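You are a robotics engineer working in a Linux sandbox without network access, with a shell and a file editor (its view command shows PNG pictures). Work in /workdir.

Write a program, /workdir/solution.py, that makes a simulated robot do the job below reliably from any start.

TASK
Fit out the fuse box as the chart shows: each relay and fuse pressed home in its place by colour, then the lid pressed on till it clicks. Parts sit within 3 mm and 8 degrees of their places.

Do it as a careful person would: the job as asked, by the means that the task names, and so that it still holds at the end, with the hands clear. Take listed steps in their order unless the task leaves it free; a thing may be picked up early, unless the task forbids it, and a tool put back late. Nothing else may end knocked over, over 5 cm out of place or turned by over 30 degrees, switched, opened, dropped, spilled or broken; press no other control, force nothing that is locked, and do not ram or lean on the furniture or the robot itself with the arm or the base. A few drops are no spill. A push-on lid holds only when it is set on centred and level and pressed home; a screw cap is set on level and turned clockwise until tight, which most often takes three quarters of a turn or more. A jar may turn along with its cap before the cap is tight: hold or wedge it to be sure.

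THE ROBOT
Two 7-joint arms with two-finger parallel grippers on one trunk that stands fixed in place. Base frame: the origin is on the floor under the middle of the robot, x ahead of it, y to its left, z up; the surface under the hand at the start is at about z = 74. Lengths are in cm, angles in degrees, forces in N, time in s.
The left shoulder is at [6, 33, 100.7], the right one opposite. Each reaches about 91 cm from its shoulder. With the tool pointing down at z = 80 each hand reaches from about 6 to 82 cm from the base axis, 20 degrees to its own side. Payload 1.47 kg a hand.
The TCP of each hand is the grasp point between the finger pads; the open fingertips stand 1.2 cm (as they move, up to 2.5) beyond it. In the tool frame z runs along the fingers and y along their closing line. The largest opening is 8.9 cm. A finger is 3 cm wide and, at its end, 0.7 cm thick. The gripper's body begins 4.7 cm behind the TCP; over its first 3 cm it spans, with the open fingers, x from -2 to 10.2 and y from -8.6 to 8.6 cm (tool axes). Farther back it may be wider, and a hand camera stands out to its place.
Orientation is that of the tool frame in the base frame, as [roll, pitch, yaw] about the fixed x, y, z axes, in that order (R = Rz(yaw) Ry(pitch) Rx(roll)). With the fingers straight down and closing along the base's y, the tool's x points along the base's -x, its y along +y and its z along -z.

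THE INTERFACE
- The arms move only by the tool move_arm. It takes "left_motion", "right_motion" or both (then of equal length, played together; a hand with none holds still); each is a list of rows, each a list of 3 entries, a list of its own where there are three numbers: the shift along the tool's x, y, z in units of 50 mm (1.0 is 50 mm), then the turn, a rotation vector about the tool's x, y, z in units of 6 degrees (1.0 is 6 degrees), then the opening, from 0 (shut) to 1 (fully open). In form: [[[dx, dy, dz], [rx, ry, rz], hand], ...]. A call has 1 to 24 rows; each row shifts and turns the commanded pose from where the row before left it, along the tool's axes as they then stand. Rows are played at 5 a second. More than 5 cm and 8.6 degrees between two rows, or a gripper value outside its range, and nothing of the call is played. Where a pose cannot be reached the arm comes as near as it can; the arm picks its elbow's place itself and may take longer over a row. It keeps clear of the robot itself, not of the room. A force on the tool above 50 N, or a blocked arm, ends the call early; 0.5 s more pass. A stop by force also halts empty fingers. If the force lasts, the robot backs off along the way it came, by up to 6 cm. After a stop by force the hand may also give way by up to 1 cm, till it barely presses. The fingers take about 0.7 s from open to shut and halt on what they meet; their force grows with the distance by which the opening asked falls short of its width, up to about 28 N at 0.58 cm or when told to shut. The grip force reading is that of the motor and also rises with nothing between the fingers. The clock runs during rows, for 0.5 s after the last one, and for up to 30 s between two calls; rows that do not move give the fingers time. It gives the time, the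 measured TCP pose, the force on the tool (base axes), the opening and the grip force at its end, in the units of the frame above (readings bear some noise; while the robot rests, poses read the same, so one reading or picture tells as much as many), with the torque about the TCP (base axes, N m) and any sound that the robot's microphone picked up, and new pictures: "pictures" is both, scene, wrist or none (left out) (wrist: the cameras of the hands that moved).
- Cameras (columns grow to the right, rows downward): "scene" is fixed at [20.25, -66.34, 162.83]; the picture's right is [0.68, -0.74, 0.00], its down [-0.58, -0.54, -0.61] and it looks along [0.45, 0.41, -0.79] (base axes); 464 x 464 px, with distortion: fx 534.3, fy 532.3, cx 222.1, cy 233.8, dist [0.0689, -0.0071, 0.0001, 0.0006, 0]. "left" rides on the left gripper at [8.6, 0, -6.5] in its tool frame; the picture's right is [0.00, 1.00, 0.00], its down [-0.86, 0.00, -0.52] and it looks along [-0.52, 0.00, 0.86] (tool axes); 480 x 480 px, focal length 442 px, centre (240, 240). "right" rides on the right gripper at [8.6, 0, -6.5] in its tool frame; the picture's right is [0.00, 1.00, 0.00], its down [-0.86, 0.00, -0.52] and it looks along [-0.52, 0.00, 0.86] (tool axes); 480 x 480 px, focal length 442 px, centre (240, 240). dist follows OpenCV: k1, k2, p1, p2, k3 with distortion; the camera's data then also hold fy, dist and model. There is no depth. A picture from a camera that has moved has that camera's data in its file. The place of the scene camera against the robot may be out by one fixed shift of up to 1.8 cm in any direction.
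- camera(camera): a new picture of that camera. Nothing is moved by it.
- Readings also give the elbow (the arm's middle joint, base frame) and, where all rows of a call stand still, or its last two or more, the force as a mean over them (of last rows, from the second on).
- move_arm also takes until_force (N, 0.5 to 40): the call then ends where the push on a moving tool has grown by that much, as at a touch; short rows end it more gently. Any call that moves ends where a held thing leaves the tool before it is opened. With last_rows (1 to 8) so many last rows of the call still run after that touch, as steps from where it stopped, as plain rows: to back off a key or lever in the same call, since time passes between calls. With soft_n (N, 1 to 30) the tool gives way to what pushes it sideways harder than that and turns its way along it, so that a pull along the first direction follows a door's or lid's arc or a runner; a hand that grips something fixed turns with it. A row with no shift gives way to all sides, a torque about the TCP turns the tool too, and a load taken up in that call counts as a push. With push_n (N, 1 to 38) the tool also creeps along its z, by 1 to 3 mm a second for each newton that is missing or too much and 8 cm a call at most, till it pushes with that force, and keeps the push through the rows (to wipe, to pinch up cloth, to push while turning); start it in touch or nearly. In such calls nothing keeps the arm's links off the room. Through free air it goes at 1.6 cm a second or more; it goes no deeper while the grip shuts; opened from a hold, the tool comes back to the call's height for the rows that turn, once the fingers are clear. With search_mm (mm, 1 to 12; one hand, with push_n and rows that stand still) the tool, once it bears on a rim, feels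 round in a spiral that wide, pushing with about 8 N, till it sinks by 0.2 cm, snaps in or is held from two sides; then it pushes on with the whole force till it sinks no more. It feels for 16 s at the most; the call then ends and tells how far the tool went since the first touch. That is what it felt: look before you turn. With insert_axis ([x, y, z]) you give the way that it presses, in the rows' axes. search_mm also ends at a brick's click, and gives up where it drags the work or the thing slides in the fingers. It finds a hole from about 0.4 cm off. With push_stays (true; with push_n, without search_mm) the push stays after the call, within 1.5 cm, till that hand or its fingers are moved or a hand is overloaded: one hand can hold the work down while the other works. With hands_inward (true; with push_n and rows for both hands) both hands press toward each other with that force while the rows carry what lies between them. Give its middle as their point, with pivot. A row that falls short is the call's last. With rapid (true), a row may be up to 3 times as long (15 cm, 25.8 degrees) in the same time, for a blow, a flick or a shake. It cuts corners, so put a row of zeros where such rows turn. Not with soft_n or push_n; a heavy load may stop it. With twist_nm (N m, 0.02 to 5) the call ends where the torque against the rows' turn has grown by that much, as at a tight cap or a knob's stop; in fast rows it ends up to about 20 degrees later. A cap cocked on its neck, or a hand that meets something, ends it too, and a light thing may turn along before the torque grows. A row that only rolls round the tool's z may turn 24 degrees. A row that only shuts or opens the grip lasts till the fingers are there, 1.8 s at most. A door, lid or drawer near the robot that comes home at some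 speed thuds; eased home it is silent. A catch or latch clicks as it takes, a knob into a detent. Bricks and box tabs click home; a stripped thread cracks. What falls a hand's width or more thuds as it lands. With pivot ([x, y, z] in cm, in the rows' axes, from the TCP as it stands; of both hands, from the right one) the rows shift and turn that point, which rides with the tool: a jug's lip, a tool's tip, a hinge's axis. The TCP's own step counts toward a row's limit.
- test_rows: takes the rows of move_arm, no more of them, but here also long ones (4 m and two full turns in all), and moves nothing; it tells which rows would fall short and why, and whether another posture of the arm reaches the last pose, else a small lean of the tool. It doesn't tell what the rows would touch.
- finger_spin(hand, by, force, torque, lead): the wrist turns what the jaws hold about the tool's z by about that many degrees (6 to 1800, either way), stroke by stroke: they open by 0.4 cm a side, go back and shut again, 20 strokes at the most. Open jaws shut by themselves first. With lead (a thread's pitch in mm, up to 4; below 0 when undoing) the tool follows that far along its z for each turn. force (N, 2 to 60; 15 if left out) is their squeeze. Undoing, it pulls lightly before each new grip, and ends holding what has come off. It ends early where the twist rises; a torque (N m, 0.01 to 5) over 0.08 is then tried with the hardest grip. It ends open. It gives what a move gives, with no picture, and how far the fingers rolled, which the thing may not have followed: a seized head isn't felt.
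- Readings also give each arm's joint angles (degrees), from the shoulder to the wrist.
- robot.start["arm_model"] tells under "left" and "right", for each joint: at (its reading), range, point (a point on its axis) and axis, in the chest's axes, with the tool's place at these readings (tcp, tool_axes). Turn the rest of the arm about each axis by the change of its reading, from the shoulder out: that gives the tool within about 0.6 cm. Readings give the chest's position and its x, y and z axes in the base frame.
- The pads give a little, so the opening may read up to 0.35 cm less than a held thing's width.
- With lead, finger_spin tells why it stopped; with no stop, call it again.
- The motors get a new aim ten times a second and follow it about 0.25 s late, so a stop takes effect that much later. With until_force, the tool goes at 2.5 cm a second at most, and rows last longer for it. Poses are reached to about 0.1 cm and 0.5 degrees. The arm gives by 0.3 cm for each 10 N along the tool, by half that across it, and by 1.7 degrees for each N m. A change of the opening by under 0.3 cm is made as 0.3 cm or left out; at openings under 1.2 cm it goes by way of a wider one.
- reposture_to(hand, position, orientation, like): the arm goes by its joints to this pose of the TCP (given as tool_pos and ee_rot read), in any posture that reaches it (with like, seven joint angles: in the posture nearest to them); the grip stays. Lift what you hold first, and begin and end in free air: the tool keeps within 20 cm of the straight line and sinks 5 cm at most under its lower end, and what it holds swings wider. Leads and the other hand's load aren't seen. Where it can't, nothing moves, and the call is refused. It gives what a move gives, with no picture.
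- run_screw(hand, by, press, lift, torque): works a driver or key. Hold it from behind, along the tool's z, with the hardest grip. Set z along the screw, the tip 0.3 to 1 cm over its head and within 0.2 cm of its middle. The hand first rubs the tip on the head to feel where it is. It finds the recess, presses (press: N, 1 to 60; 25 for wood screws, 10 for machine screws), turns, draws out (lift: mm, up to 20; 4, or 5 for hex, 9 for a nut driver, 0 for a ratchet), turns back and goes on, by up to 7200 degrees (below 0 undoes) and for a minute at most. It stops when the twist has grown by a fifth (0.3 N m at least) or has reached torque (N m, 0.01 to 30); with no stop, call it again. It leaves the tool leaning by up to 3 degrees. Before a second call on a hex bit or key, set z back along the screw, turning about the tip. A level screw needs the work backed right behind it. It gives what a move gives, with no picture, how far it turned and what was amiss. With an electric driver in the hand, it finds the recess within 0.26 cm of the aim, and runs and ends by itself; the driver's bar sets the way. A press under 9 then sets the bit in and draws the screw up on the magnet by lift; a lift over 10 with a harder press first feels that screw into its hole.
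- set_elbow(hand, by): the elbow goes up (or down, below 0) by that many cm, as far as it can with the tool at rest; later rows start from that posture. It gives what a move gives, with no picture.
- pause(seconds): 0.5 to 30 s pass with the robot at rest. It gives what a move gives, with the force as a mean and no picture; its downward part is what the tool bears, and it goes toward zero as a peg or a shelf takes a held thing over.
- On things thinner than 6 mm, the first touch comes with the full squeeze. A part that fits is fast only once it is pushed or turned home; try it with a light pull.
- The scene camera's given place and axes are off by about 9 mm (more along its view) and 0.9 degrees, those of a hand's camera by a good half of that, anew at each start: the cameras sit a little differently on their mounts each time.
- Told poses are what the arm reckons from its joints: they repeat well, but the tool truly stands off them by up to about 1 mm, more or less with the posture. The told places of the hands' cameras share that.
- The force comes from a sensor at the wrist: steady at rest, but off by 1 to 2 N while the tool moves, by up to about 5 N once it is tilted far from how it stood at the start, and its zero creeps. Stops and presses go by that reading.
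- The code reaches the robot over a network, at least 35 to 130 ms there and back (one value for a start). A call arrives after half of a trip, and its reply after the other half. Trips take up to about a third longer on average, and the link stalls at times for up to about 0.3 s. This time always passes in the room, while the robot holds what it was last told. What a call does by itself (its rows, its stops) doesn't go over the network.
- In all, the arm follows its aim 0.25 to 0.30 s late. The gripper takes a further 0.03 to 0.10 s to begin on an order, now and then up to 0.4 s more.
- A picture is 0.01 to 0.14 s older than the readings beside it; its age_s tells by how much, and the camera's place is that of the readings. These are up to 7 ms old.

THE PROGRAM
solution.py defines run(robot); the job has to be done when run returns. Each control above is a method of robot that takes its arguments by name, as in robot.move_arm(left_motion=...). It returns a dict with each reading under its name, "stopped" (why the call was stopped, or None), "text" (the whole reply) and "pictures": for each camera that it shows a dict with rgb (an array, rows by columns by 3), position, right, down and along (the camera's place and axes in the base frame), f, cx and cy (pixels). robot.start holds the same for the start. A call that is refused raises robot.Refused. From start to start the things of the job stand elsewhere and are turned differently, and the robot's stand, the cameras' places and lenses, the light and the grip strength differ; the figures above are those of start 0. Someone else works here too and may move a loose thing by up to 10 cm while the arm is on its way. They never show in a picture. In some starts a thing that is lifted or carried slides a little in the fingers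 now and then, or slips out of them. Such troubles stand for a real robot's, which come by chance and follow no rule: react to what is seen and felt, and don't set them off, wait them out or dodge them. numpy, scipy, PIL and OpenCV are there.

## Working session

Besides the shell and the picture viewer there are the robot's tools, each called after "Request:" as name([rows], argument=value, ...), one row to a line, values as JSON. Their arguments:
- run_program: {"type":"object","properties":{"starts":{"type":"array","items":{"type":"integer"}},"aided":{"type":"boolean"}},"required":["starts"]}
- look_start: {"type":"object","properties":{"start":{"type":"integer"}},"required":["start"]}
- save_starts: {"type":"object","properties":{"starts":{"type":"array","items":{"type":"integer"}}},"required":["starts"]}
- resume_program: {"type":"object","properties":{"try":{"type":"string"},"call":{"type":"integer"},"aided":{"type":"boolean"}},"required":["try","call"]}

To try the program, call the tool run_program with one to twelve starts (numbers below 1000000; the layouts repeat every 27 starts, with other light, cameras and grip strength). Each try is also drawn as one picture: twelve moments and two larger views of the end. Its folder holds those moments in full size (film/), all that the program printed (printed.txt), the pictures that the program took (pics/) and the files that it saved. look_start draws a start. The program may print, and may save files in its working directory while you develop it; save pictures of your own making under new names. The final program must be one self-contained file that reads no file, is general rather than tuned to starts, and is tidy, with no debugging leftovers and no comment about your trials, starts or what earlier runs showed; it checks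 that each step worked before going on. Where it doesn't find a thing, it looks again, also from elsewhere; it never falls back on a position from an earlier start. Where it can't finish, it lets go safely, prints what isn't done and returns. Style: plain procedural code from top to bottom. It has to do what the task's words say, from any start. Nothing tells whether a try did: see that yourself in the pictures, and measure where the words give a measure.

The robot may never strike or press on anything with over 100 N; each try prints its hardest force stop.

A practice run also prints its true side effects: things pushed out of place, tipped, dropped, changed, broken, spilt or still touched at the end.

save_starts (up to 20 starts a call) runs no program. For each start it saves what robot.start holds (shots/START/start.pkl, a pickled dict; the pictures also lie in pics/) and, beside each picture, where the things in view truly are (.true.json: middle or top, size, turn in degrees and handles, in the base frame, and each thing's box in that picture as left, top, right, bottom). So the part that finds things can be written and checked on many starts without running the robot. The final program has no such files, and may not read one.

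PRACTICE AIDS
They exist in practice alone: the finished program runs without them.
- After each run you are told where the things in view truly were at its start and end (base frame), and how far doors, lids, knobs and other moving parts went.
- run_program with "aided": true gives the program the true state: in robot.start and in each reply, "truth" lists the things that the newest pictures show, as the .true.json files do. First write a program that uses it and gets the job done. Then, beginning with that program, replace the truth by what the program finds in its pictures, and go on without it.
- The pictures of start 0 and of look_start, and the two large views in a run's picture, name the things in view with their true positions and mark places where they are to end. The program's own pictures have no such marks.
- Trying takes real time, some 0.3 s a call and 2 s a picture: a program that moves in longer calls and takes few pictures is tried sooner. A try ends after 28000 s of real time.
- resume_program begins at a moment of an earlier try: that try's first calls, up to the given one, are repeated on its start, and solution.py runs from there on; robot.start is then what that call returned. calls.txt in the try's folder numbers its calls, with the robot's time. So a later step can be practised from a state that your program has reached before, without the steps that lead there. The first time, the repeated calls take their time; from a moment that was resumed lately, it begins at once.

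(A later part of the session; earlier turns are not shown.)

```bash
cd /workdir; cat src/e_parts.py
```

```text
# ---------------------------------------------------------------- finding fuses and relays

# The ways in which a fuse can rest: how it is turned, and how unlikely that is.
FUSE_RESTS = {"flat": (about_x(87), 0), "upright": (np.eye(4), 0), "on end": (about_y(90), 0.8),
              "upside down": (about_x(180), 0.8)}
# For each way in which a relay can rest, the turns that are tried and those that leave its outline much the same.
RELAY_RESTS = {
    "flat": ([about_z(yaw) @ about_x(90) for yaw in range(0, 180, 6)], [about_y(turn) for turn in range(0, 360, 90)]),
    "upright": ([about_z(yaw) for yaw in range(0, 90, 6)], [about_z(turn) for turn in range(0, 360, 90)]),
    "upside down": ([about_z(yaw) @ about_x(180) for yaw in range(0, 90, 6)], [np.eye(4)]),
    "askew": ([about_z(yaw) @ about_x(lean) @ about_z(roll)
               for yaw, lean, roll in product(range(0, 360, 10), (20, 33, 45), (0, 22, 45, 68))],
              [about_x(turn) for turn in range(0, 360, 90)] + [about_y(90), about_y(-90)])}
# The middles of a cube's twelve ridges, and points along each.
RIDGES = np.array([np.roll((0, a, b), axis) for axis, a, b in product(range(3), (-1, 1), (-1, 1))])
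RIDGE_POINTS = RIDGES[:, None] + (RIDGES == 0)[:, None] * np.linspace(-0.85, 0.85, 8)[:, None]
# Where the two lines of print lie on a relay's top.
WORDS = cv2.GaussianBlur(sum((np.abs(grid(1.15, 1.15, 0.05) - (x, 0, 0)) < (half_x, half_y, 1)).all(2)
                             for x, half_x, half_y in ((0.38, 0.26, 1), (-0.62, 0.17, 0.85))).astype(np.float32),
                         (0, 0), 1.5)


def bounds(shape):
    return np.min(shape, (0, 1)), np.max(shape, (0, 1))


@cache
def middle_of(kind):
    return np.mean(bounds(BODY[kind]), 0)


def spot_of(thing):
    return apply(thing.pose, middle_of(thing.kind))


def lowest(pose, shape):
    return min(apply(pose, corners(block))[:, 2].min() for block in shape)


def resting(kind, turn, spot, level):
    """The pose of a thing that rests at this level, turned so, with its body's middle over the spot."""
    x, y = np.subtract(spot[:2], apply(turn, middle_of(kind))[:2])
    return shift(x, y, level - lowest(turn, BODY[kind] + BELOW[kind])) @ turn


def is_over(point, pose, shape, margin=0.0):
    return pose is not None and (np.abs(apply(inverse(pose), point)[:2]) < bounds(shape)[1][:2] + margin).all()


def lies_on_box(job, thing):
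    return is_over(spot_of(thing), job.box, BOX_BODY)


def new_thing(kind, colour, pose, rest, **more):
    return SimpleNamespace(kind=kind, colour=colour, pose=pose, rest=rest, shape=BODY[kind] + BELOW[kind], **more)


def placed(job, view, pixel, kind, turn):
    """The pose of a part that is turned so and rests where a pixel shows it: on the table, the rack or the box."""
    pose = resting(kind, turn, (0, 0), 0)
    above, level = apply(pose, middle_of(kind))[2], job.table
    for holder, shape in ((job.box, BOX_PLATE), (job.rack, RACK_BODY), (job.box, BOX_BODY)):
        top = holder[2, 3] + bounds(shape)[1][2]
        if is_over(on_level(view, pixel, top + above), holder, shape):
            level = top
    return shift(*on_level(view, pixel, level + above)[:2], level) @ pose


def cut_out(view, pixel, radius):
    """The part of a picture around a pixel, and the slice that it takes up."""
    left, top = np.maximum(np.subtract(pixel, radius), 0).astype(int)
    window = np.s_[top:int(pixel[1] + radius), left:int(pixel[0] + radius)]
    return SimpleNamespace(rgb=view.rgb[window], pose=view.pose, focal=view.focal, scale=view.scale,
                           middle=view.middle - (left, top)), window


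def best_of(fits):
    """The fit with the highest score, of the convincing ones if there are any: those have a quality over one."""
    return max(fits, key=lambda fit: (fit.quality > 1, fit.score))


def fuse_likeness(view, body, metal, pose):
    """How well a pose explains the pixels of a fuse's colour and those of bare metal, in square cm."""
    inside = silhouette(view, pose, BODY["fuse"])
    blades = silhouette(view, pose, BELOW["fuse"]) & ~inside
    return (2 * body[inside].sum() - inside.sum() + metal[blades].sum()) / view.scale ** 2


def first_fuse_poses(job, view, pixel, rest):
    """Poses, turned all round, of a fuse that rests in this way; an upright one stands in the rack or the box."""
    if rest != "upright":
        return [placed(job, view, pixel, "fuse", about_z(yaw) @ FUSE_RESTS[rest][0]) for yaw in range(0, 360, 15)]
    for holder, shape in ((job.rack, RACK_BODY), (job.box, BOX_BODY)):
        spot = on_level(view, pixel, holder[2, 3] + 1.2)
        if is_over(spot, holder, shape):
            return [shift(*spot[:2], holder[2, 3]) @ about_z(heading(holder[:, 0]))]
    return []


def fit_fuse(job, view, pixel, body, metal):
    """The best account of a fuse at a pixel, from the pixels of its colour."""
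    near, window = cut_out(view, pixel, 5 * view.scale)
    rate, fits = partial(fuse_likeness, near, body[window], metal[window]), []
    for rest, (_, unlikely) in FUSE_RESTS.items():
        guesses = first_fuse_poses(job, view, pixel, rest)
        for _ in range(2 if rest == "flat" else bool(guesses)):
            pose = max(guesses, key=rate)
            guesses = [other for other in guesses if other[:3, 2] @ pose[:3, 2] < 0.6]
            for reach in (0.6, 0.25):
                pivot = shift(*apply(pose, middle_of("fuse")))
                pose, share = fit_outline(near, body[window], pose, BODY["fuse"], pivot, (0.5, 0.5, 0, 0, 0, 15),
                                          reach * view.scale)
                pose = max((turned_about(apply(pose, middle_of("fuse")), (0, 0, yaw)) @ pose
                            for yaw in (0, 90, 180, 270)), key=rate)
            score = rate(pose) + 2 * share - unlikely
            fits.append(SimpleNamespace(kind="fuse", score=score, rest=rest, pose=pose, share=share,
                                        quality=min(share / 0.4, score / (1 if rest == "upright" else 2.5))))
    return best_of(fits)


def edge_field(job, view, family):
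    """The edges that may be a relay's, weak and strong alike, each as the cosine and sine of twice its direction."""
    logs = np.log(cv2.GaussianBlur(view.rgb, (0, 0), 0.9) + 12)
    slope = (cv2.Sobel(logs, -1, 1, 0) + 1j * cv2.Sobel(logs, -1, 0, 1)) / 8
    field = (slope ** 2).mean(2) / ((np.abs(slope) ** 2).mean(2) + 0.03 ** 2)
    grooves = cv2.morphologyEx(view.light.astype(np.float32), cv2.MORPH_BLACKHAT, disc(0.5 * view.scale)) > 0.4
    foreign = [view.masks[other] for other in FAMILIES if other not in ("plain", family)]
    foreign.append(grooves & silhouette(view, job.rack, [((-4.4, -9, 0), (4.4, 9, 0))]))
    field[(cv2.dilate(np.any(foreign, 0).astype(np.uint8), disc(5)) > 0) | accounted_for(job, view)] = 0
    return np.dstack([field.real, field.imag]).astype(np.float32)


def trace(view, edges, poses, reach, step):
    """Shifts poses of a relay about; gives the largest share of its ridges that lies on edges, and that pose."""
    half, moves, best = np.ptp(BODY["relay"][0], axis=0) / 2, grid(reach, reach, step).reshape(-1, 3), (-1, None)
    for pose in poses:
        spot = apply(pose, middle_of("relay"))
        shown = (RIDGES * ((view.pose[:3, 3] - spot) @ pose[:3, :3]) > half).any(1)
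        pixels = project(view, apply(pose, middle_of("relay") + half * RIDGE_POINTS[shown]))
        runs = (pixels[:, -1] - pixels[:, 0]) @ (1, 1j)
        wanted = np.repeat(-runs ** 2 / np.abs(runs) / np.abs(runs).sum(), pixels.shape[1]) / pixels.shape[1]
        found = sample(edges, pixels.reshape(-1, 2) + (project(view, spot + moves) - project(view, spot))[:, None])
        shares = found[..., 0] @ wanted.real + found[..., 1] @ wanted.imag
        if shares.max() > best[0]:
            best = shares.max(), shift(*moves[shares.argmax()]) @ pose
    return best


def words_match(view, pose):
    """How well a relay's top shows its two lines of print the right way up."""
    face = sample(view.rgb[..., 1], project(view, apply(pose @ shift(0, 0, 2.55), grid(1.15, 1.15, 0.05))))
    ink = cv2.GaussianBlur(np.abs(face - np.median(face)), (0, 0), 4, sigmaY=1)
    return float(np.mean((ink - ink.mean()) * (WORDS - WORDS.mean())) / WORDS.std() / (ink.std() + 1.5))


def relay_likeness(view, busy, pose):
    """How well a pose explains where edges crowd: they do at a relay's pins and print, but not on its sides."""
    eye = apply(inverse(pose), view.pose[:3, 3])
    marked = silhouette(view, pose, BELOW["relay"])
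    if eye[2] > 0:
        marked &= ~silhouette(view, pose, BODY["relay"], 0.12)
    if eye[2] > 4:
        marked |= silhouette(view, pose, [((-1, -1, 2.55), (1, 1, 2.55))])
    nearest_side = about_z(90 * round(heading(eye) / 90))
    plain = silhouette(view, pose @ nearest_side, [((1.4, -1, 0.4), (1.4, 1, 2.15))])
    plain &= eye @ nearest_side[:3, 0] > 0.6 * length(eye)
    return ((busy[marked] - 0.3).sum() - 0.5 * busy[plain].sum()) / view.scale ** 2


def fit_relay(job, view, pixel, edges, reach=1.5):
    """The best account of a relay near a pixel, from the picture's edges."""
    soft, fits = cv2.GaussianBlur(edges, (0, 0), 0.07 * view.scale), []
    busy = np.linalg.norm(edges, axis=2) * ~view.masks["wood"]
    for rest, (turns, twins) in RELAY_RESTS.items():
        if rest == "askew" and (view.scale < 15 or max(fit.share for fit in fits) > 0.6):
            break
        rough = trace(view, soft, [placed(job, view, pixel, "relay", turn) for turn in turns], reach, 0.15)[1]
        play_room = (-1, 0, 1) if rest == "askew" else (0,)
        for twin in twins:
            pose = rough @ shift(*middle_of("relay")) @ twin @ shift(*-middle_of("relay"))
            for step in (1.5, 1, 0.5, 0.25):
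                spot = apply(pose, middle_of("relay"))
                nearby = [shift(*(view.pose[:3, 3] - spot) * 0.03 * step * nearer)
                          @ turned_about(spot, 2.5 * step * np.array(turn)) @ pose
                          for nearer, *turn in product(play_room, play_room, play_room, (-1, 0, 1))]
                pose = trace(view, soft, nearby, 0.15 * step, 0.05 * step)[1]
            supported = placed(job, view, project(view, apply(pose, middle_of("relay"))), "relay", pose)
            pose = supported if rest == "askew" and supported[2, 3] > pose[2, 3] else pose
            share = trace(view, edges, [pose], 0, 1)[0] - 0.08 * (rest == "askew")
            score = 5 * share + relay_likeness(view, busy, pose)
            if rest == "upright":
                score += 4 * words_match(view, pose) - 1
            fits.append(SimpleNamespace(kind="relay", score=score, rest=rest, pose=pose, share=share,
                                        quality=min(share / 0.33, score / 2)))
    return best_of(fits)


def accounted_for(job, view):
    """The pixels of the fingers, the chart, the lid and the fitted parts."""
    taken = own_fingers(view) | silhouette(view, job.chart, [((0, -21, -0.3), (31, 21, 0))], 0.4)
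    for thing in list(job.fitted.values()) + [thing for thing in job.loose if thing.kind == "lid"]:
        taken |= silhouette(view, thing.pose, thing.shape if thing.kind == "lid" else BODY[thing.kind], 0.25)
    return taken


def part_masks(job, view):
    """For each family of colour the pixels that may belong to a loose part, and those of known surroundings."""
    box, rack = partial(silhouette, view, job.box), partial(silhouette, view, job.rack)
    taken = accounted_for(job, view)
    masks = {family: view.masks[family] & ~taken for family in FAMILIES}
    masks["blue"] |= view.masks["navy"] & ~taken & ~box(BOX_SHAPE, 0.5)
    masks["red"] &= ~box(BOX_STUDS, 0.2)
    masks["plain"] &= ~(view.masks["plate"] & box(BOX_PLATE, 0.3)) & ~box(BOX_BOLTS)
    masks["plain"] &= ~box(BOX_BODY + BOX_STUDS, 0.25) | view.masks["pale"]
    masks["plain"] &= ~rack(RACK_SHAPE, 0.15) | view.masks["dark"]
    masks["known"] = view.masks["wood"] | taken | box(BOX_SHAPE) | rack(RACK_SHAPE)
    return masks


def may_be(view, family, kind, pixels):
    """Whether pixels are not too light or too dark for this kind: rust is orange on a fuse and brown on a relay."""
    bright = np.percentile(view.red_light[pixels], 70)
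    return family != "rust" or (bright > -0.05 if kind == "fuse" else bright < 0.2)


def colour_name(family, kind, shade):
    if family == "rust":
        return "orange" if kind == "fuse" else "brown"
    return SHADES[np.searchsorted((-0.3, 0.42), shade)] if family == "plain" else family


def new_part(view, family, fit):
    """The part that a fit stands for. Print must not lighten a black relay, nor shadows darken a white one."""
    middling, bright = np.percentile(view.light[silhouette(view, fit.pose, BODY[fit.kind], -0.1)], (50, 75))
    shade, sight = middling if middling < -0.3 else bright, fit.pose[:3, 3] - view.pose[:3, 3]
    return new_thing(fit.kind, colour_name(family, fit.kind, shade), fit.pose, fit.rest, family=family, shade=shade,
                     doubt=(length(sight) + 2 * length(sight[:2])) / fit.share)


def find_parts(job, view, quality=1.0):
    """The loose fuses and relays that stand out in a picture by their colour, and fit with this quality."""
    masks, scale, parts = part_masks(job, view), view.scale, []
    metal = np.where(masks["plain"] & view.masks["pale"], 1.0, -1.0 * ~view.masks["pale"])
    for family, kinds in FAMILIES.items():
        gap, thick = (1.2, 0.35) if "fuse" in kinds else (0.5, 1.4)
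        body = tidied(tidied(masks[family], 0, 2 * ("relay" in kinds)), gap * scale, thick * scale)
        left = body.copy()
        for _ in range(10):
            depth = cv2.distanceTransform(np.pad(left, 1).astype(np.uint8), cv2.DIST_L2, 3)[1:-1, 1:-1]
            if depth.max() < 0.6 * thick * scale:
                break
            pixels, pixel = np.argwhere(left)[:, ::-1], np.array(cv2.minMaxLoc(depth)[3])
            for _ in range(4):
                near = pixels[np.linalg.norm(pixels - pixel, axis=1) < 2 * scale]
                pixel = near.mean(0)
            patch = tuple(near.T[::-1])
            left[patch] = False
            likely = [kind for kind in kinds if may_be(view, family, kind, patch)]
            if depth.max() > 3 * scale or not likely:
                labels = cv2.connectedComponents(body.astype(np.uint8))[1]
                left &= labels != labels[patch][0]
            elif in_picture(view, near, 0.3 * scale).all():
                fits = [fit_fuse(job, view, pixel, body, metal) if kind == "fuse" else
                        fit_relay(job, view, pixel, edge_field(job, view, family)) for kind in likely]
                fit = max(fits, key=lambda fit: (body[silhouette(view, fit.pose, BODY[fit.kind])] - 0.5).sum())
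                inside, around = (silhouette(view, fit.pose, BODY[fit.kind], grow) for grow in (0.2, 3))
                if (fit.quality > quality and left[inside].sum() + len(near) > 0.25 * inside.sum()
                        and masks["known"][around].mean() > 0.6 * quality):
                    left &= ~inside
                    parts.append(new_part(view, family, fit))
    return parts


def camouflage(job, colour):
    """The pose and the shape of the thing on which a black, grey or white relay does not stand out."""
    return (job.box, BOX_BODY) if colour == "black" else (job.rack, RACK_BODY)


def find_camouflaged(job, view, colour, quality):
    """A list with the relay that a picture's edges show on the box or on the rack, if there is one."""
    holder, shape = camouflage(job, colour)
    edges, corner = edge_field(job, view, "plain"), bounds(shape)[1]
    edges[silhouette(view, holder, shape, 0.3) & ~silhouette(view, holder, [(-corner, corner)], -0.3)] = 0
    spots = product(*(np.linspace(-half, half, int(half / 2.1) + 2) for half in corner[:2] - 2.1), [1.4])
    fits = [fit_relay(job, view, pixel, edges, 2.1) for pixel in project(view, apply(holder, list(spots)))
            if in_picture(view, pixel, view.scale)]
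    fits = [fit for fit in fits if fit.quality > quality and in_picture(view, project(view, fit.pose[:3, 3]))
            and view.masks["plain"][silhouette(view, fit.pose, BODY["relay"])].mean() > 0.75]
    return [new_part(view, "plain", best_of(fits))] if fits else []


def shows_well(job, view, thing):
    """Whether a picture would show this thing clearly if it were where it is thought to be."""
    spot = spot_of(thing)
    sight = np.linspace(spot, view.pose[:3, 3], 40)[1:]
    return (in_picture(view, project(view, spot), 3 * pixels_per_cm(view, spot))
            and length((sight[-1] - spot)[:2]) < 0.6 * (sight[-1] - spot)[2]
            and not (own_fingers(view) & silhouette(view, thing.pose, thing.shape, 0.3)).any()
            and clearance(sight, obstacles(job, thing)) > 0.5)


def note_parts(job, seen):
    """Enters parts in the list of loose ones, where they were not seen better before."""
    for part in seen:
        same = [old for old in job.loose if length((spot_of(old) - spot_of(part))[:2]) < 1.6 and old.kind != "lid"
                and (old.family == part.family or part.kind == old.kind == "relay")]
        if all(old.doubt > part.doubt for old in same):
            job.loose = [old for old in job.loose if all(old is not twin for twin in same)] + [part]
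    plain = sorted((part for part in job.loose if part.family == "plain"), key=lambda part: part.shade)
    wanted = [colour for colour in SHADES if all(part.colour != colour for part in job.fitted.values())]
    if len(plain) == len(wanted):
        for part, colour in zip(plain, wanted):
            part.colour = colour


# ---------------------------------------------------------------- finding the large things

TABLE_MAP = grid(50, 85, 0.5) + (65, -10, 0)


def find_on_table(views, level, parts):
    """The score and the pose of a thing, given as families of colour with the shapes that they fill.

    Each entry of parts has the family, the half sizes of its area and of the hole in that, and a weight.
    """
    maps = {family: np.zeros(TABLE_MAP.shape[:2], np.float32) for family, *_ in parts}
    count = np.full(TABLE_MAP.shape[:2], 1e-3, np.float32)
    for view in views:
        pixels = project(view, TABLE_MAP + (0, 0, level))
        shown = sample((~own_fingers(view)).astype(np.float32), pixels)
        count += shown
        for family in maps:
            maps[family] += shown * sample(view.masks[family].astype(np.float32), pixels)
    best = (0, None)
    for yaw in range(-90, 90, 3):
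        spread, scores = np.abs(apply(about_z(-yaw), grid(17, 17, 0.5)))[..., :2], 0
        for family, outer, inner, weight in parts:
            area = ((spread < outer).all(2) & ~(spread < inner).all(2)).astype(np.float32)
            scores = scores + weight * cv2.filter2D(maps[family] / count, -1, area / area.sum())
        if scores.max() > best[0]:
            best = scores.max(), shift(*TABLE_MAP.reshape(-1, 3)[scores.argmax()][:2], level) @ about_z(yaw)
    return best


def find_box(job, views):
    score, pose = find_on_table(views, job.table + BOX_HEIGHT, [
        ("dark", (6.5, 10.3), 0, 1), ("dark", (8.5, 12.5), (7.3, 11.2), -0.5),
        ("plate", (7, 13), (7, 11), 0.7), ("yellow", (3, 5), 0, -4)])
    return pose if score > 0.8 else None


def find_lid(job, views):
    score, pose = find_on_table(views, job.table + 4.4, [
        ("dark", (7.3, 11.1), (1.5, 4), 1), ("dark", (9, 13), (7.8, 11.6), -0.5), ("yellow", (2.5, 5), 0, 3)])
    return pose if score > 1.15 else None


def blobs(mask):
    """The area and the middle of each patch of a mask that is more than a speck, the largest first."""
    rings = cv2.findContours(mask.astype(np.uint8), cv2.RETR_EXTERNAL, cv2.CHAIN_APPROX_NONE)[0]
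    moments = sorted((cv2.moments(cv2.convexHull(ring)) for ring in rings), key=lambda sums: -sums["m00"])
    return [(sums["m00"], np.array([sums["m10"], sums["m01"]]) / sums["m00"]) for sums in moments if sums["m00"] > 200]


def fit_lid(job, steep, slanted):
    """The lid as two pictures of its handle show it, or None; if it lies high, it lies askew on something."""
    rough, handle = find_lid(job, [steep]), tidied(steep.masks["yellow"], 5, 5)
    firsts, seconds = blobs(handle), blobs(tidied(slanted.masks["yellow"], 5, 5))
    if rough is None or not firsts or not seconds:
        return None
    first, level = firsts[0][1], rough[2, 3] + middle_of("lid")[2]
    miss, lift = min((length(on_level(steep, first, level + lift) - on_level(slanted, second, level + lift)), lift)
                     for (_, second), lift in product(seconds, np.arange(0, 9, 0.1)))
    is_askew = lift > 0.7
    pose = shift(*on_level(steep, first, level + lift * is_askew) - middle_of("lid")) @ about_z(heading(rough[:, 0]))
    pose, share = fit_outline(steep, handle, pose, BODY["lid"], pose, (1, 1, 0, 10 * is_askew, 10 * is_askew, 10), 16)
    if miss > 1.5 or share < 0.3:
        return None
    levelled = shift(*apply(pose, middle_of("lid")) - middle_of("lid")) @ about_z(heading(pose[:, 1]) - 90)
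    return new_thing("lid", "black", levelled, "askew" if is_askew else "upright", family=None)


def find_rack(job, views):
    score, pose = find_on_table(views, job.table + RACK_HEIGHT, [
        ("pale", (4.5, 9.2), 0, 1), ("pale", (6.5, 11.2), (4.9, 9.6), -1.5), ("wood", (6.5, 11.2), (4.9, 9.6), 0.3)])
    return pose if score > 0.55 else None


def read_chart(job, view):
    """The chart's pose and the colour that it shows at each place, or None."""
    coloured = np.any([view.masks[family] for family, kinds in FAMILIES.items() if "fuse" in kinds], 0)
    marks = np.array([middle for area, middle in blobs(tidied(coloured, 9, 5)) if area < 4000])
    drawn = apply(about_y(-CHART_LEAN), [point for name, point in CHART_PLACES.items() if name[0] == "F"])
    row = apply(about_y(-CHART_LEAN), CHART_PLACES["F3"])

    def misses(values):
        off = project(view, apply(shift(*values[:2], job.table) @ about_z(values[2]), drawn))[:, None] - marks
        return off[np.arange(len(drawn)), np.linalg.norm(off, axis=2).argmin(1)].ravel()

    if len(marks) < len(drawn):
        return None
    guesses = []
    for first, last in product([on_level(view, mark, job.table + row[2]) for mark in marks], repeat=2):
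        yaw = heading(first - last) - 90
        guesses.append((*((first + last) / 2 - apply(about_z(yaw), row))[:2], yaw))
    fit = least_squares(misses, min(guesses, key=lambda guess: length(misses(guess))))
    chart, colours = shift(*fit.x[:2], job.table) @ about_z(fit.x[2]) @ about_y(-CHART_LEAN), {}
    if np.abs(fit.fun).max() > 10:
        return None
    shades = {}
    for name, point in CHART_PLACES.items():
        kind = kind_at(name)
        field = grid(1.9, 0.7 if kind == "fuse" else 1.9, 0.1).reshape(-1, 3)
        pixels = project(view, apply(chart, field + point))
        if not in_picture(view, pixels).all():
            return None
        patch = tuple(np.round(pixels).astype(int).T[::-1])
        family = max((family for family in FAMILIES if kind in FAMILIES[family]),
                     key=lambda family: view.masks[family][patch].sum())
        colours[name] = colour_name(family, kind, 0)
        if family == "plain":
            shades[name] = np.median(view.light[patch])
    colours.update(zip(sorted(shades, key=shades.get), SHADES))
    return chart, colours


def kind_at(place):
    return {"F": "fuse", "R": "relay", "l": "lid"}[place[0]]
```

```bash
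cd /workdir; cat src/d_cam.py src/f_box.py; cat dev/env.py; cat dev/p1.py
```

```text
# ---------------------------------------------------------------- pictures

def told_camera(picture):
    pose = shift(*picture["position"])
    pose[:3, :3] = np.transpose([picture["right"], picture["down"], picture["along"]])
    return pose


def develop(view, tint=None):
    """Sorts the pixels into families of colour, with the table's wood as the reference for cast and brightness."""
    logs = np.log(cv2.GaussianBlur(view.rgb, (0, 0), 0.8) + 4)
    chroma = logs[..., :2] - logs[..., 1:]
    if tint is None:
        warmth = chroma.sum(2)
        tint = np.median(chroma[np.abs(warmth - np.percentile(warmth, 80)) < 0.1], 0)
    view.tint = tint
    wood = (np.abs(chroma - view.tint).max(2) < 0.08) & (view.rgb[..., 1] > 45)
    plenty = wood.mean() > 0.08
    redness, yellowness = np.moveaxis(chroma - (np.median(chroma[wood], 0) if plenty else view.tint), 2, 0)
    view.light = logs[..., 1] - (np.median(logs[wood, 1]) if plenty else np.log(110))
    view.red_light = view.light + redness
    hue = heading((redness + 0.21, yellowness + 0.27))
    strength = np.hypot(redness + 0.21, yellowness + 0.27)
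    bluish = (hue > -160) & (hue < -88)
    view.masks = {
        "green": (hue > 110) & (strength > 0.35),
        "blue": bluish & ((yellowness < -0.74) | ((yellowness < -0.5) & (view.light - yellowness > 0.42))),
        "navy": bluish & (strength > 0.3),
        "plate": bluish & (strength > 0.12) & (view.light < 0),
        "purple": (hue > -82) & (hue < -25) & (strength > 0.28),
        "red": (hue > -22) & (hue < 20) & (strength > 0.45),
        "rust": (hue > 20) & (hue < 62) & (redness - 0.35 * yellowness > 0.09) & (strength > 0.38),
        "yellow": (hue > 66) & (hue < 105) & (yellowness > 0.22),
        "pale": (strength < 0.18) & (view.light > -0.35),
        "dark": (strength < np.interp(view.light, (-1.5, -0.7), (0.4, 0.18))) & (view.light <= -0.35),
        "wood": np.hypot(redness, yellowness) < 0.12}
    view.masks["plain"] = view.masks["pale"] | view.masks["dark"]
    return view


def take_picture(job, hand):
    picture = command(job, "camera", camera=hand)["pictures"][hand]
    told = told_camera(picture)
    view = SimpleNamespace(hand=hand, rgb=np.asarray(picture["rgb"], np.float32), told=told,
                           pose=told @ job.mount[hand], focal=picture["f"],
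                           middle=np.array([picture["cx"], picture["cy"]]) - 0.5,
                           tool=tool_pose(job, hand), opening=width(job, hand))
    view.scale = pixels_per_cm(view, on_level(view, view.middle, job.table + 2))
    job.tint[hand] = develop(view, job.tint[hand]).tint
    return view


def project(view, points):
    local = (points - view.pose[:3, 3]) @ view.pose[:3, :3]
    return local[..., :2] / np.maximum(local[..., 2:], 0.5) * view.focal + view.middle


def on_level(view, pixel, height):
    """The point at this height that a pixel shows."""
    ray = view.pose[:3, :3] @ np.r_[(pixel - view.middle) / view.focal, 1]
    return view.pose[:3, 3] + ray * (height - view.pose[2, 3]) / min(ray[2], -0.05)


def sample(image, pixels):
    pixels = np.asarray(pixels, np.float32)
    return cv2.remap(image, pixels[..., 0], pixels[..., 1], cv2.INTER_LINEAR)


def in_picture(view, pixels, margin=2):
    return ((pixels > margin) & (pixels < np.array(view.rgb.shape[1::-1]) - 1 - margin)).all(-1)


def grid(half_x, half_y, step):
    """Points of a frame's xy plane, with x along the rows."""
    x, y = (np.arange(-round(half / step), round(half / step) + 1) * step for half in (half_x, half_y))
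    return np.stack(np.meshgrid(x, y, [0], indexing="ij"), -1)[:, :, 0]


def silhouette(view, pose, shape, grow=0.0):
    mask = np.zeros(view.rgb.shape[:2], np.uint8)
    for low, high in shape:
        pixels = project(view, apply(pose, corners((np.subtract(low, grow), np.add(high, grow)))))
        cv2.fillConvexPoly(mask, cv2.convexHull(np.round(pixels * 8).astype(np.int32)), 1, shift=3)
    return mask > 0


def pixels_per_cm(view, point):
    return view.focal / max((point - view.pose[:3, 3]) @ view.pose[:3, 2], 5)


def disc(size):
    return cv2.getStructuringElement(cv2.MORPH_ELLIPSE, (int(size / 2) * 2 + 1,) * 2)


def tidied(mask, gap, strand):
    """The mask with gaps up to one size in pixels filled, and then without strands up to the other size."""
    filled = cv2.morphologyEx(mask.astype(np.uint8), cv2.MORPH_CLOSE, disc(gap))
    return cv2.morphologyEx(filled, cv2.MORPH_OPEN, disc(strand)) > 0


def own_fingers(view):
    return silhouette(view, view.tool, [block for i, block in enumerate(finger_shape(view.opening)) if i % 4 < 3], 0.2)


def rim(view, pose, shape):
    """Points of a shape along its outline in a picture, and the outline's outward directions there."""
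    points, normals = [], []
    for block in shape:
        ends = corners(block)
        pixels = project(view, apply(pose, ends))
        ring = cv2.convexHull(pixels.astype(np.float32), returnPoints=False).ravel()
        for first, second in zip(ring, np.roll(ring, -1)):
            side = pixels[second] - pixels[first]
            normal = np.array([side[1], -side[0]]) / max(length(side), 1e-6)
            count = int(min(length(side) / 3, 24))
            for share in 0.05 + 0.9 * (np.arange(count) + 0.5) / max(count, 1):
                points.append(ends[first] + share * (ends[second] - ends[first]))
                normals.append(normal * np.sign(normal @ (pixels[first] - pixels.mean(0))))
    points, normals = np.reshape(points, (-1, 3)), np.reshape(normals, (-1, 2))
    outside = project(view, apply(pose, points)) + 2.5 * normals
    keep = in_picture(view, outside, 4)
    keep[keep] = ~silhouette(view, pose, shape)[tuple(np.round(outside[keep]).astype(int).T[::-1])]
    return points[keep], normals[keep]


def fit_outline(view, mask, pose, shape, pivot, freedom, reach):
    """Moves a shape onto the mask's sharp edges; gives its pose and the share of its outline that lies on them.

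    freedom holds the likely size of each shift and turn in the pivot's axes; reach is the way, in
    pixels, that is searched at first.
    """
    def moved(values):
        return pivot @ nudge(values * freedom) @ inverse(pivot) @ pose

    def misfit(values):
        return np.r_[((project(view, apply(moved(values), points)) - found) * normals).sum(1)[clear], values]

    values, share = np.zeros(6), 0.0
    for span in (reach, reach / 2, reach / 4, 2):
        points, normals = rim(view, moved(values), shape)
        pixels = project(view, apply(moved(values), points))
        if len(points) < 6:
            return pose, 0.0
        offsets = np.arange(-2 * int(span) - 6, 2 * int(span) + 7) / 2
        lines = pixels[:, None] + normals[:, None] * offsets[:, None]
        leaving = -gaussian_filter1d(sample(mask.astype(np.float32), lines), 5, 1, order=1, mode="nearest")
        sharp = np.linalg.norm(gaussian_filter1d(sample(view.rgb, lines), 1.5, 1, order=1), axis=2)
        best = (leaving * (sharp + 0.3)).argmax(1)
        found, clear = lines[np.arange(len(best)), best], leaving[np.arange(len(best)), best] > 0.04
        fit = least_squares(misfit, values, loss="cauchy", f_scale=max(1.0, span / 3), xtol=1e-3)
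        values, share = fit.x, (np.abs(fit.fun[:-6]) < 1.6).sum() / len(points)
    return moved(values), share


def viewpoints(job, hand, target, distance, slants=(0, 12, 24, 36, 48), toward=None):
    """Tool poses from which the hand's camera looks at the target, the steep and easy ones first.

    After several setbacks in a row the order is mixed, so that the target is seen from elsewhere.
    """
    points = np.vstack([HAND_SKIN, finger_skin(0, 1.0), finger_skin(FULL_OPENING, 1.0)])
    solids, found, variety = obstacles(job), [], np.clip(job.setbacks - 1, 0, 3)
    for slant, roll in product(slants, range(0, 360, 30)):
        for side in np.radians(range(0, 360, 45) if slant else [0]):
            camera = (shift(*target) @ spin((slant * np.cos(side), slant * np.sin(side), 0)) @ about_z(roll)
                      @ POINTING_DOWN @ shift(0, 0, -distance))
            pose = camera @ inverse(job.camera_on_tool[hand])
            if toward is None or abs(wrap(heading(camera[:3, 2]) - toward)) < 30:
                found.append((awkwardness(job, hand, pose) + slant / 12 + variety * job.random.random(), pose))
    for cost, pose in sorted(found, key=lambda entry: entry[0]):
        if cost < np.inf and clearance(apply(pose, points), solids) > 2:
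            yield pose


def look_from(job, hand, pose):
    park(job, OTHER[hand])
    travel(job, hand, pose)
    job.opening[hand] = FULL_OPENING
    play(job, hand, STAND_STILL)
    return take_picture(job, hand)


def look_at(job, hands, target, distance, **choice):
    """A picture of the target by the first of these hands that can take one."""
    for hand, farther in product(hands, (0, 5, 12)):
        for pose in viewpoints(job, hand, target, distance + farther, **choice):
            if can_reach(job, hand, pose):
                return look_from(job, hand, pose)
    raise Setback("a place cannot be looked at")


# ---------------------------------------------------------------- the box, which also calibrates the cameras

def outline_drawing(points, slots, blur):
    """How the slots' bright outlines look at these points of the box's top."""
    drawing = np.zeros(points.shape[:2], np.float32)
    for x, y, half_x, half_y in slots:
        off = np.maximum(np.abs(points[..., 0] - x) - half_x, np.abs(points[..., 1] - y) - half_y)
        drawing += np.exp(-0.5 * (off / blur) ** 2)
    return drawing


def best_match(image, drawing, step):
    """How well the drawing matches at best, and how far from the image's middle."""
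    scores = cv2.matchTemplate(image, drawing, cv2.TM_CCOEFF_NORMED)
    row, column = np.add(np.unravel_index(scores[1:-1, 1:-1].argmax(), np.subtract(scores.shape, 2)), 1)
    fine = [np.clip((a - c) / min(2 * (a - 2 * b + c), -1e-6), -1, 1)
            for a, b, c in (scores[row - 1:row + 2, column], scores[row, column - 1:column + 2])]
    return scores[row, column], (np.add((row, column), fine) - np.subtract(scores.shape, 1) / 2) * step


def match_slots(view, box, turns):
    """The pose, near the given one, at which the whole pattern of slots fits a picture best."""
    grey = view.rgb.mean(2)
    size = int(0.3 * view.focal / length(view.pose[:3, 3] - box[:3, 3])) * 2 + 1
    lines = np.minimum(cv2.morphologyEx(grey, cv2.MORPH_TOPHAT, np.ones((size, size))), 60)
    drawing = outline_drawing(grid(6, 9.2, 0.05), SLOTS, 0.1)
    fits = []
    for turn, farther in product(turns, np.arange(-2.4, 2.5, 0.6)):
        guess = shift(*farther * view.pose[:3, 2]) @ box @ about_z(turn)
        image = sample(lines, project(view, apply(guess, grid(8.5, 11.7, 0.05))))
        score, (x, y) = best_match(cv2.GaussianBlur(image, (0, 0), 1.5), drawing, 0.05)
        fits.append((score, guess @ shift(x, y, 0)))
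    return max(fits, key=lambda fit: fit[0])[1]


def spot_slots(view, box, within):
    """The slots that a picture shows: their points on the box and their pixels."""
    grey, points, pixels = view.rgb.mean(2), [], []
    for x, y, a, b in SLOTS:
        patch = project(view, apply(box @ shift(x, y, 0), grid(a + 0.2 + within, b + 0.2 + within, 0.02)))
        drawing = outline_drawing(grid(a + 0.2, b + 0.2, 0.02), [(0, 0, a, b)], 0.05)
        score, (dx, dy) = best_match(sample(grey, patch), drawing, 0.02)
        if score > 0.6 and in_picture(view, patch).all():
            points.append((x, y, 0))
            pixels.append(project(view, apply(box, (x + dx, y + dy, 0))))
    return np.reshape(points, (-1, 3)), np.reshape(pixels, (-1, 2))


def varied_viewpoints(job, hand, count):
    """Reachable views of the box that differ from each other as much as they can."""
    poses = [pose for distance in (21, 28, 34)
             for pose in viewpoints(job, hand, job.box[:3, 3], distance, (0, 20, 32, 44))]
    remote = np.array([length(pose[:3, 3] - job.box[:3, 3]) for pose in poses])
    traits = np.array([np.r_[pose[:3, 0], 2.5 * pose[:3, 2]] for pose in poses])
    novelty, chosen = np.full(len(poses), 9.0), []
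    while len(chosen) < count and (novelty > 0).any():
        best = np.argmax(novelty / (remote + 15))
        novelty[best] = 0
        if can_reach(job, hand, poses[best]):
            chosen.append(poses[best])
            novelty = np.minimum(novelty, np.linalg.norm(traits - traits[best], axis=1))
    return sorted(chosen, key=lambda pose: twist_of(job, hand, pose))


def calibrate(job, hand):
    """Finds how the hand's camera sits on its mount, and gives the box's pose as this arm reckons it."""
    sightings = []
    for pose in varied_viewpoints(job, hand, 7):
        try:
            view = look_from(job, hand, pose)
        except Setback:
            continue
        points, pixels = spot_slots(view, match_slots(view, job.box, (-1.5, 0, 1.5)), 0.36)
        if len(points) >= 12:
            sightings.append((view, points, pixels))
    if len(sightings) < 4:
        raise Setback(f"the {hand} camera does not see the box's slots")

    def misfit(values):
        box, errors = job.box @ shift(*values[6:9]) @ about_z(values[9]), []
        for view, points, pixels in sightings:
            view.pose = view.told @ nudge(values[:6])
            errors.append((project(view, apply(box, points)) - pixels).ravel())
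        return np.concatenate(errors + [values[:6] * (4, 4, 2, 2, 2, 2)])

    fit = least_squares(misfit, least_squares(misfit, np.zeros(10)).x, loss="soft_l1")
    if np.median(np.abs(fit.fun)) > 1:
        raise Setback(f"the {hand} camera's pictures of the box do not agree")
    job.mount[hand] = nudge(fit.x[:6])
    return job.box @ shift(*fit.x[6:9]) @ about_z(fit.x[9])


import sys,glob,pickle,json,os
sys.path.insert(0,'/workdir/dev')
from mont import mont
from data import load
for f in sorted(glob.glob('/workdir/src/*.py')): exec(compile(open(f).read(),f,'exec'))
np.set_printoptions(precision=2,suppress=True,linewidth=180)
def unpack(v,mount=None,tint=None):
    v=SimpleNamespace(**v);v.rgb=v.rgb.astype(np.float32)
    if mount is not None: v.pose=v.told@mount[v.hand]
    v.scale=pixels_per_cm(v,on_level(v,v.middle,76))
    develop(v,tint.get(v.hand) if tint else None)
    if tint is not None: tint.setdefault(v.hand,v.tint)
    return v
def bgr(v): return np.ascontiguousarray(v.rgb[...,::-1].astype(np.uint8))
def shotview(i,h):
    s=pickle.load(open(f'/workdir/shots/{i}/start.pkl','rb'));p=s['pictures'][h]
    return unpack(dict(hand=h,rgb=p['rgb'],told=told_camera(p),pose=told_camera(p),focal=p['f'],middle=np.array([239.5,239.5]),tool=tool_pose(SimpleNamespace(readings=s),h),opening=8.9)),json.load(open(f'/workdir/shots/{i}/pics/000_{h}.true.json'))['things']
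COLS={'wood':(80,110,140),'green':(0,255,0),'plate':(128,64,0),'blue':(255,0,0),'purple':(255,0,160),'red':(0,0,255),'rust':(0,128,255),'yellow':(0,255,255),'pale':(255,255,255),'dark':(0,0,0)}
def cm(v):
    o=np.full((480,480,3),128,np.uint8)
    for k,c in COLS.items(): o[v.masks[k]]=c
    return o
def crop(img,px,r,size=180):
    return cv2.resize(cv2.getRectSubPix(img,(2*r,2*r),tuple(map(float,px))),(size,size),interpolation=cv2.INTER_NEAREST)
def mkjob(): return SimpleNamespace(table=74.,box=None,rack=None,chart=None,loose=[],fitted={})
def draw(v,parts,img=None):
    img=bgr(v) if img is None else img
    for p in parts:
        for sh,c in ((BODY[p.kind],(0,255,0)),(BELOW[p.kind],(255,0,255))):
            cv2.drawContours(img,cv2.findContours(silhouette(v,p.pose,sh).astype(np.uint8),cv2.RETR_EXTERNAL,1)[0],-1,c,1)
    return img
def setup(d):
    job=mkjob();TI={};T={t['name']:t for t in d['truth']}
    V=[unpack(v,d['mount'],TI) for v in d['survey']]
    job.box=d['box'];job.rack=d['box']@shift(-6.5,28.5,-2.7)
    c=T['fuse chart'];job.chart=shift(*c['centre'][:2],74)@about_z(c['yaw']+90)@shift(-10.1,0,0)@about_y(-60.5)
    job.loose=[new_thing('lid','lid',find_lid(job,V),'upright')]
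    return job,TI,V
_VC={}
def runviews(d):
    if d not in _VC: _VC[d]=pickle.load(open(f'/workdir/runs/{d}/views.pkl','rb'))
    return _VC[d]
def getview(d,i,r=None):
    r=r or runviews(d)[i];v=dict(r['v']);v['rgb']=cv2.imdecode(v['rgb'],1);v=unpack(v,None,{v['hand']:v['tint']})
    job=mkjob();N=lambda t:t and SimpleNamespace(**t)
    job.box,job.rack,job.chart,job.box_for=r['box'],r['rack'],r['chart'],r['box_for']
    job.loose=[N(t) for t in r['loose']];job.fitted={p:N(t) for p,t in r['fitted'].items()};job.held={h:N(t) for h,t in r['held'].items()}
    return job,v,r
# p1.py run:view:place ...  plan offline from a close look
from env import *
import env,time
def fulljob(d,i):
    j,v,r=getview(d,i);J=pickle.load(open(f'/workdir/runs/{d}/jobs.pkl','rb'))
    k,b=[e for e in J if e[0]<=r['call']][-1];job=SimpleNamespace(**pickle.loads(b));job.loose=j.loose;job.fitted=j.fitted
    return job,v,k
if __name__=='__main__':
  for a in sys.argv[1:]:
    d,i,place=a.split(':');job,v,k=fulljob(d,int(i));env.look_at=lambda *a,**k:v;t0=time.time()
    job.setbacks=1;th=look_closely(job,place,1)
    if not th: print(a,'not found');continue
    try: p,act=next_step(job,th,place);print(a,'k',k,th.rest,act.__name__,p.thing.colour,p.thing.kind,p.hand,round(p.cost,1),p.opening,round(time.time()-t0))
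    except Setback as s: print(a,'k',k,th.rest,s,[(round(c,1),s[:2]) for c,s in free_spots(job,th)],round(time.time()-t0))
```

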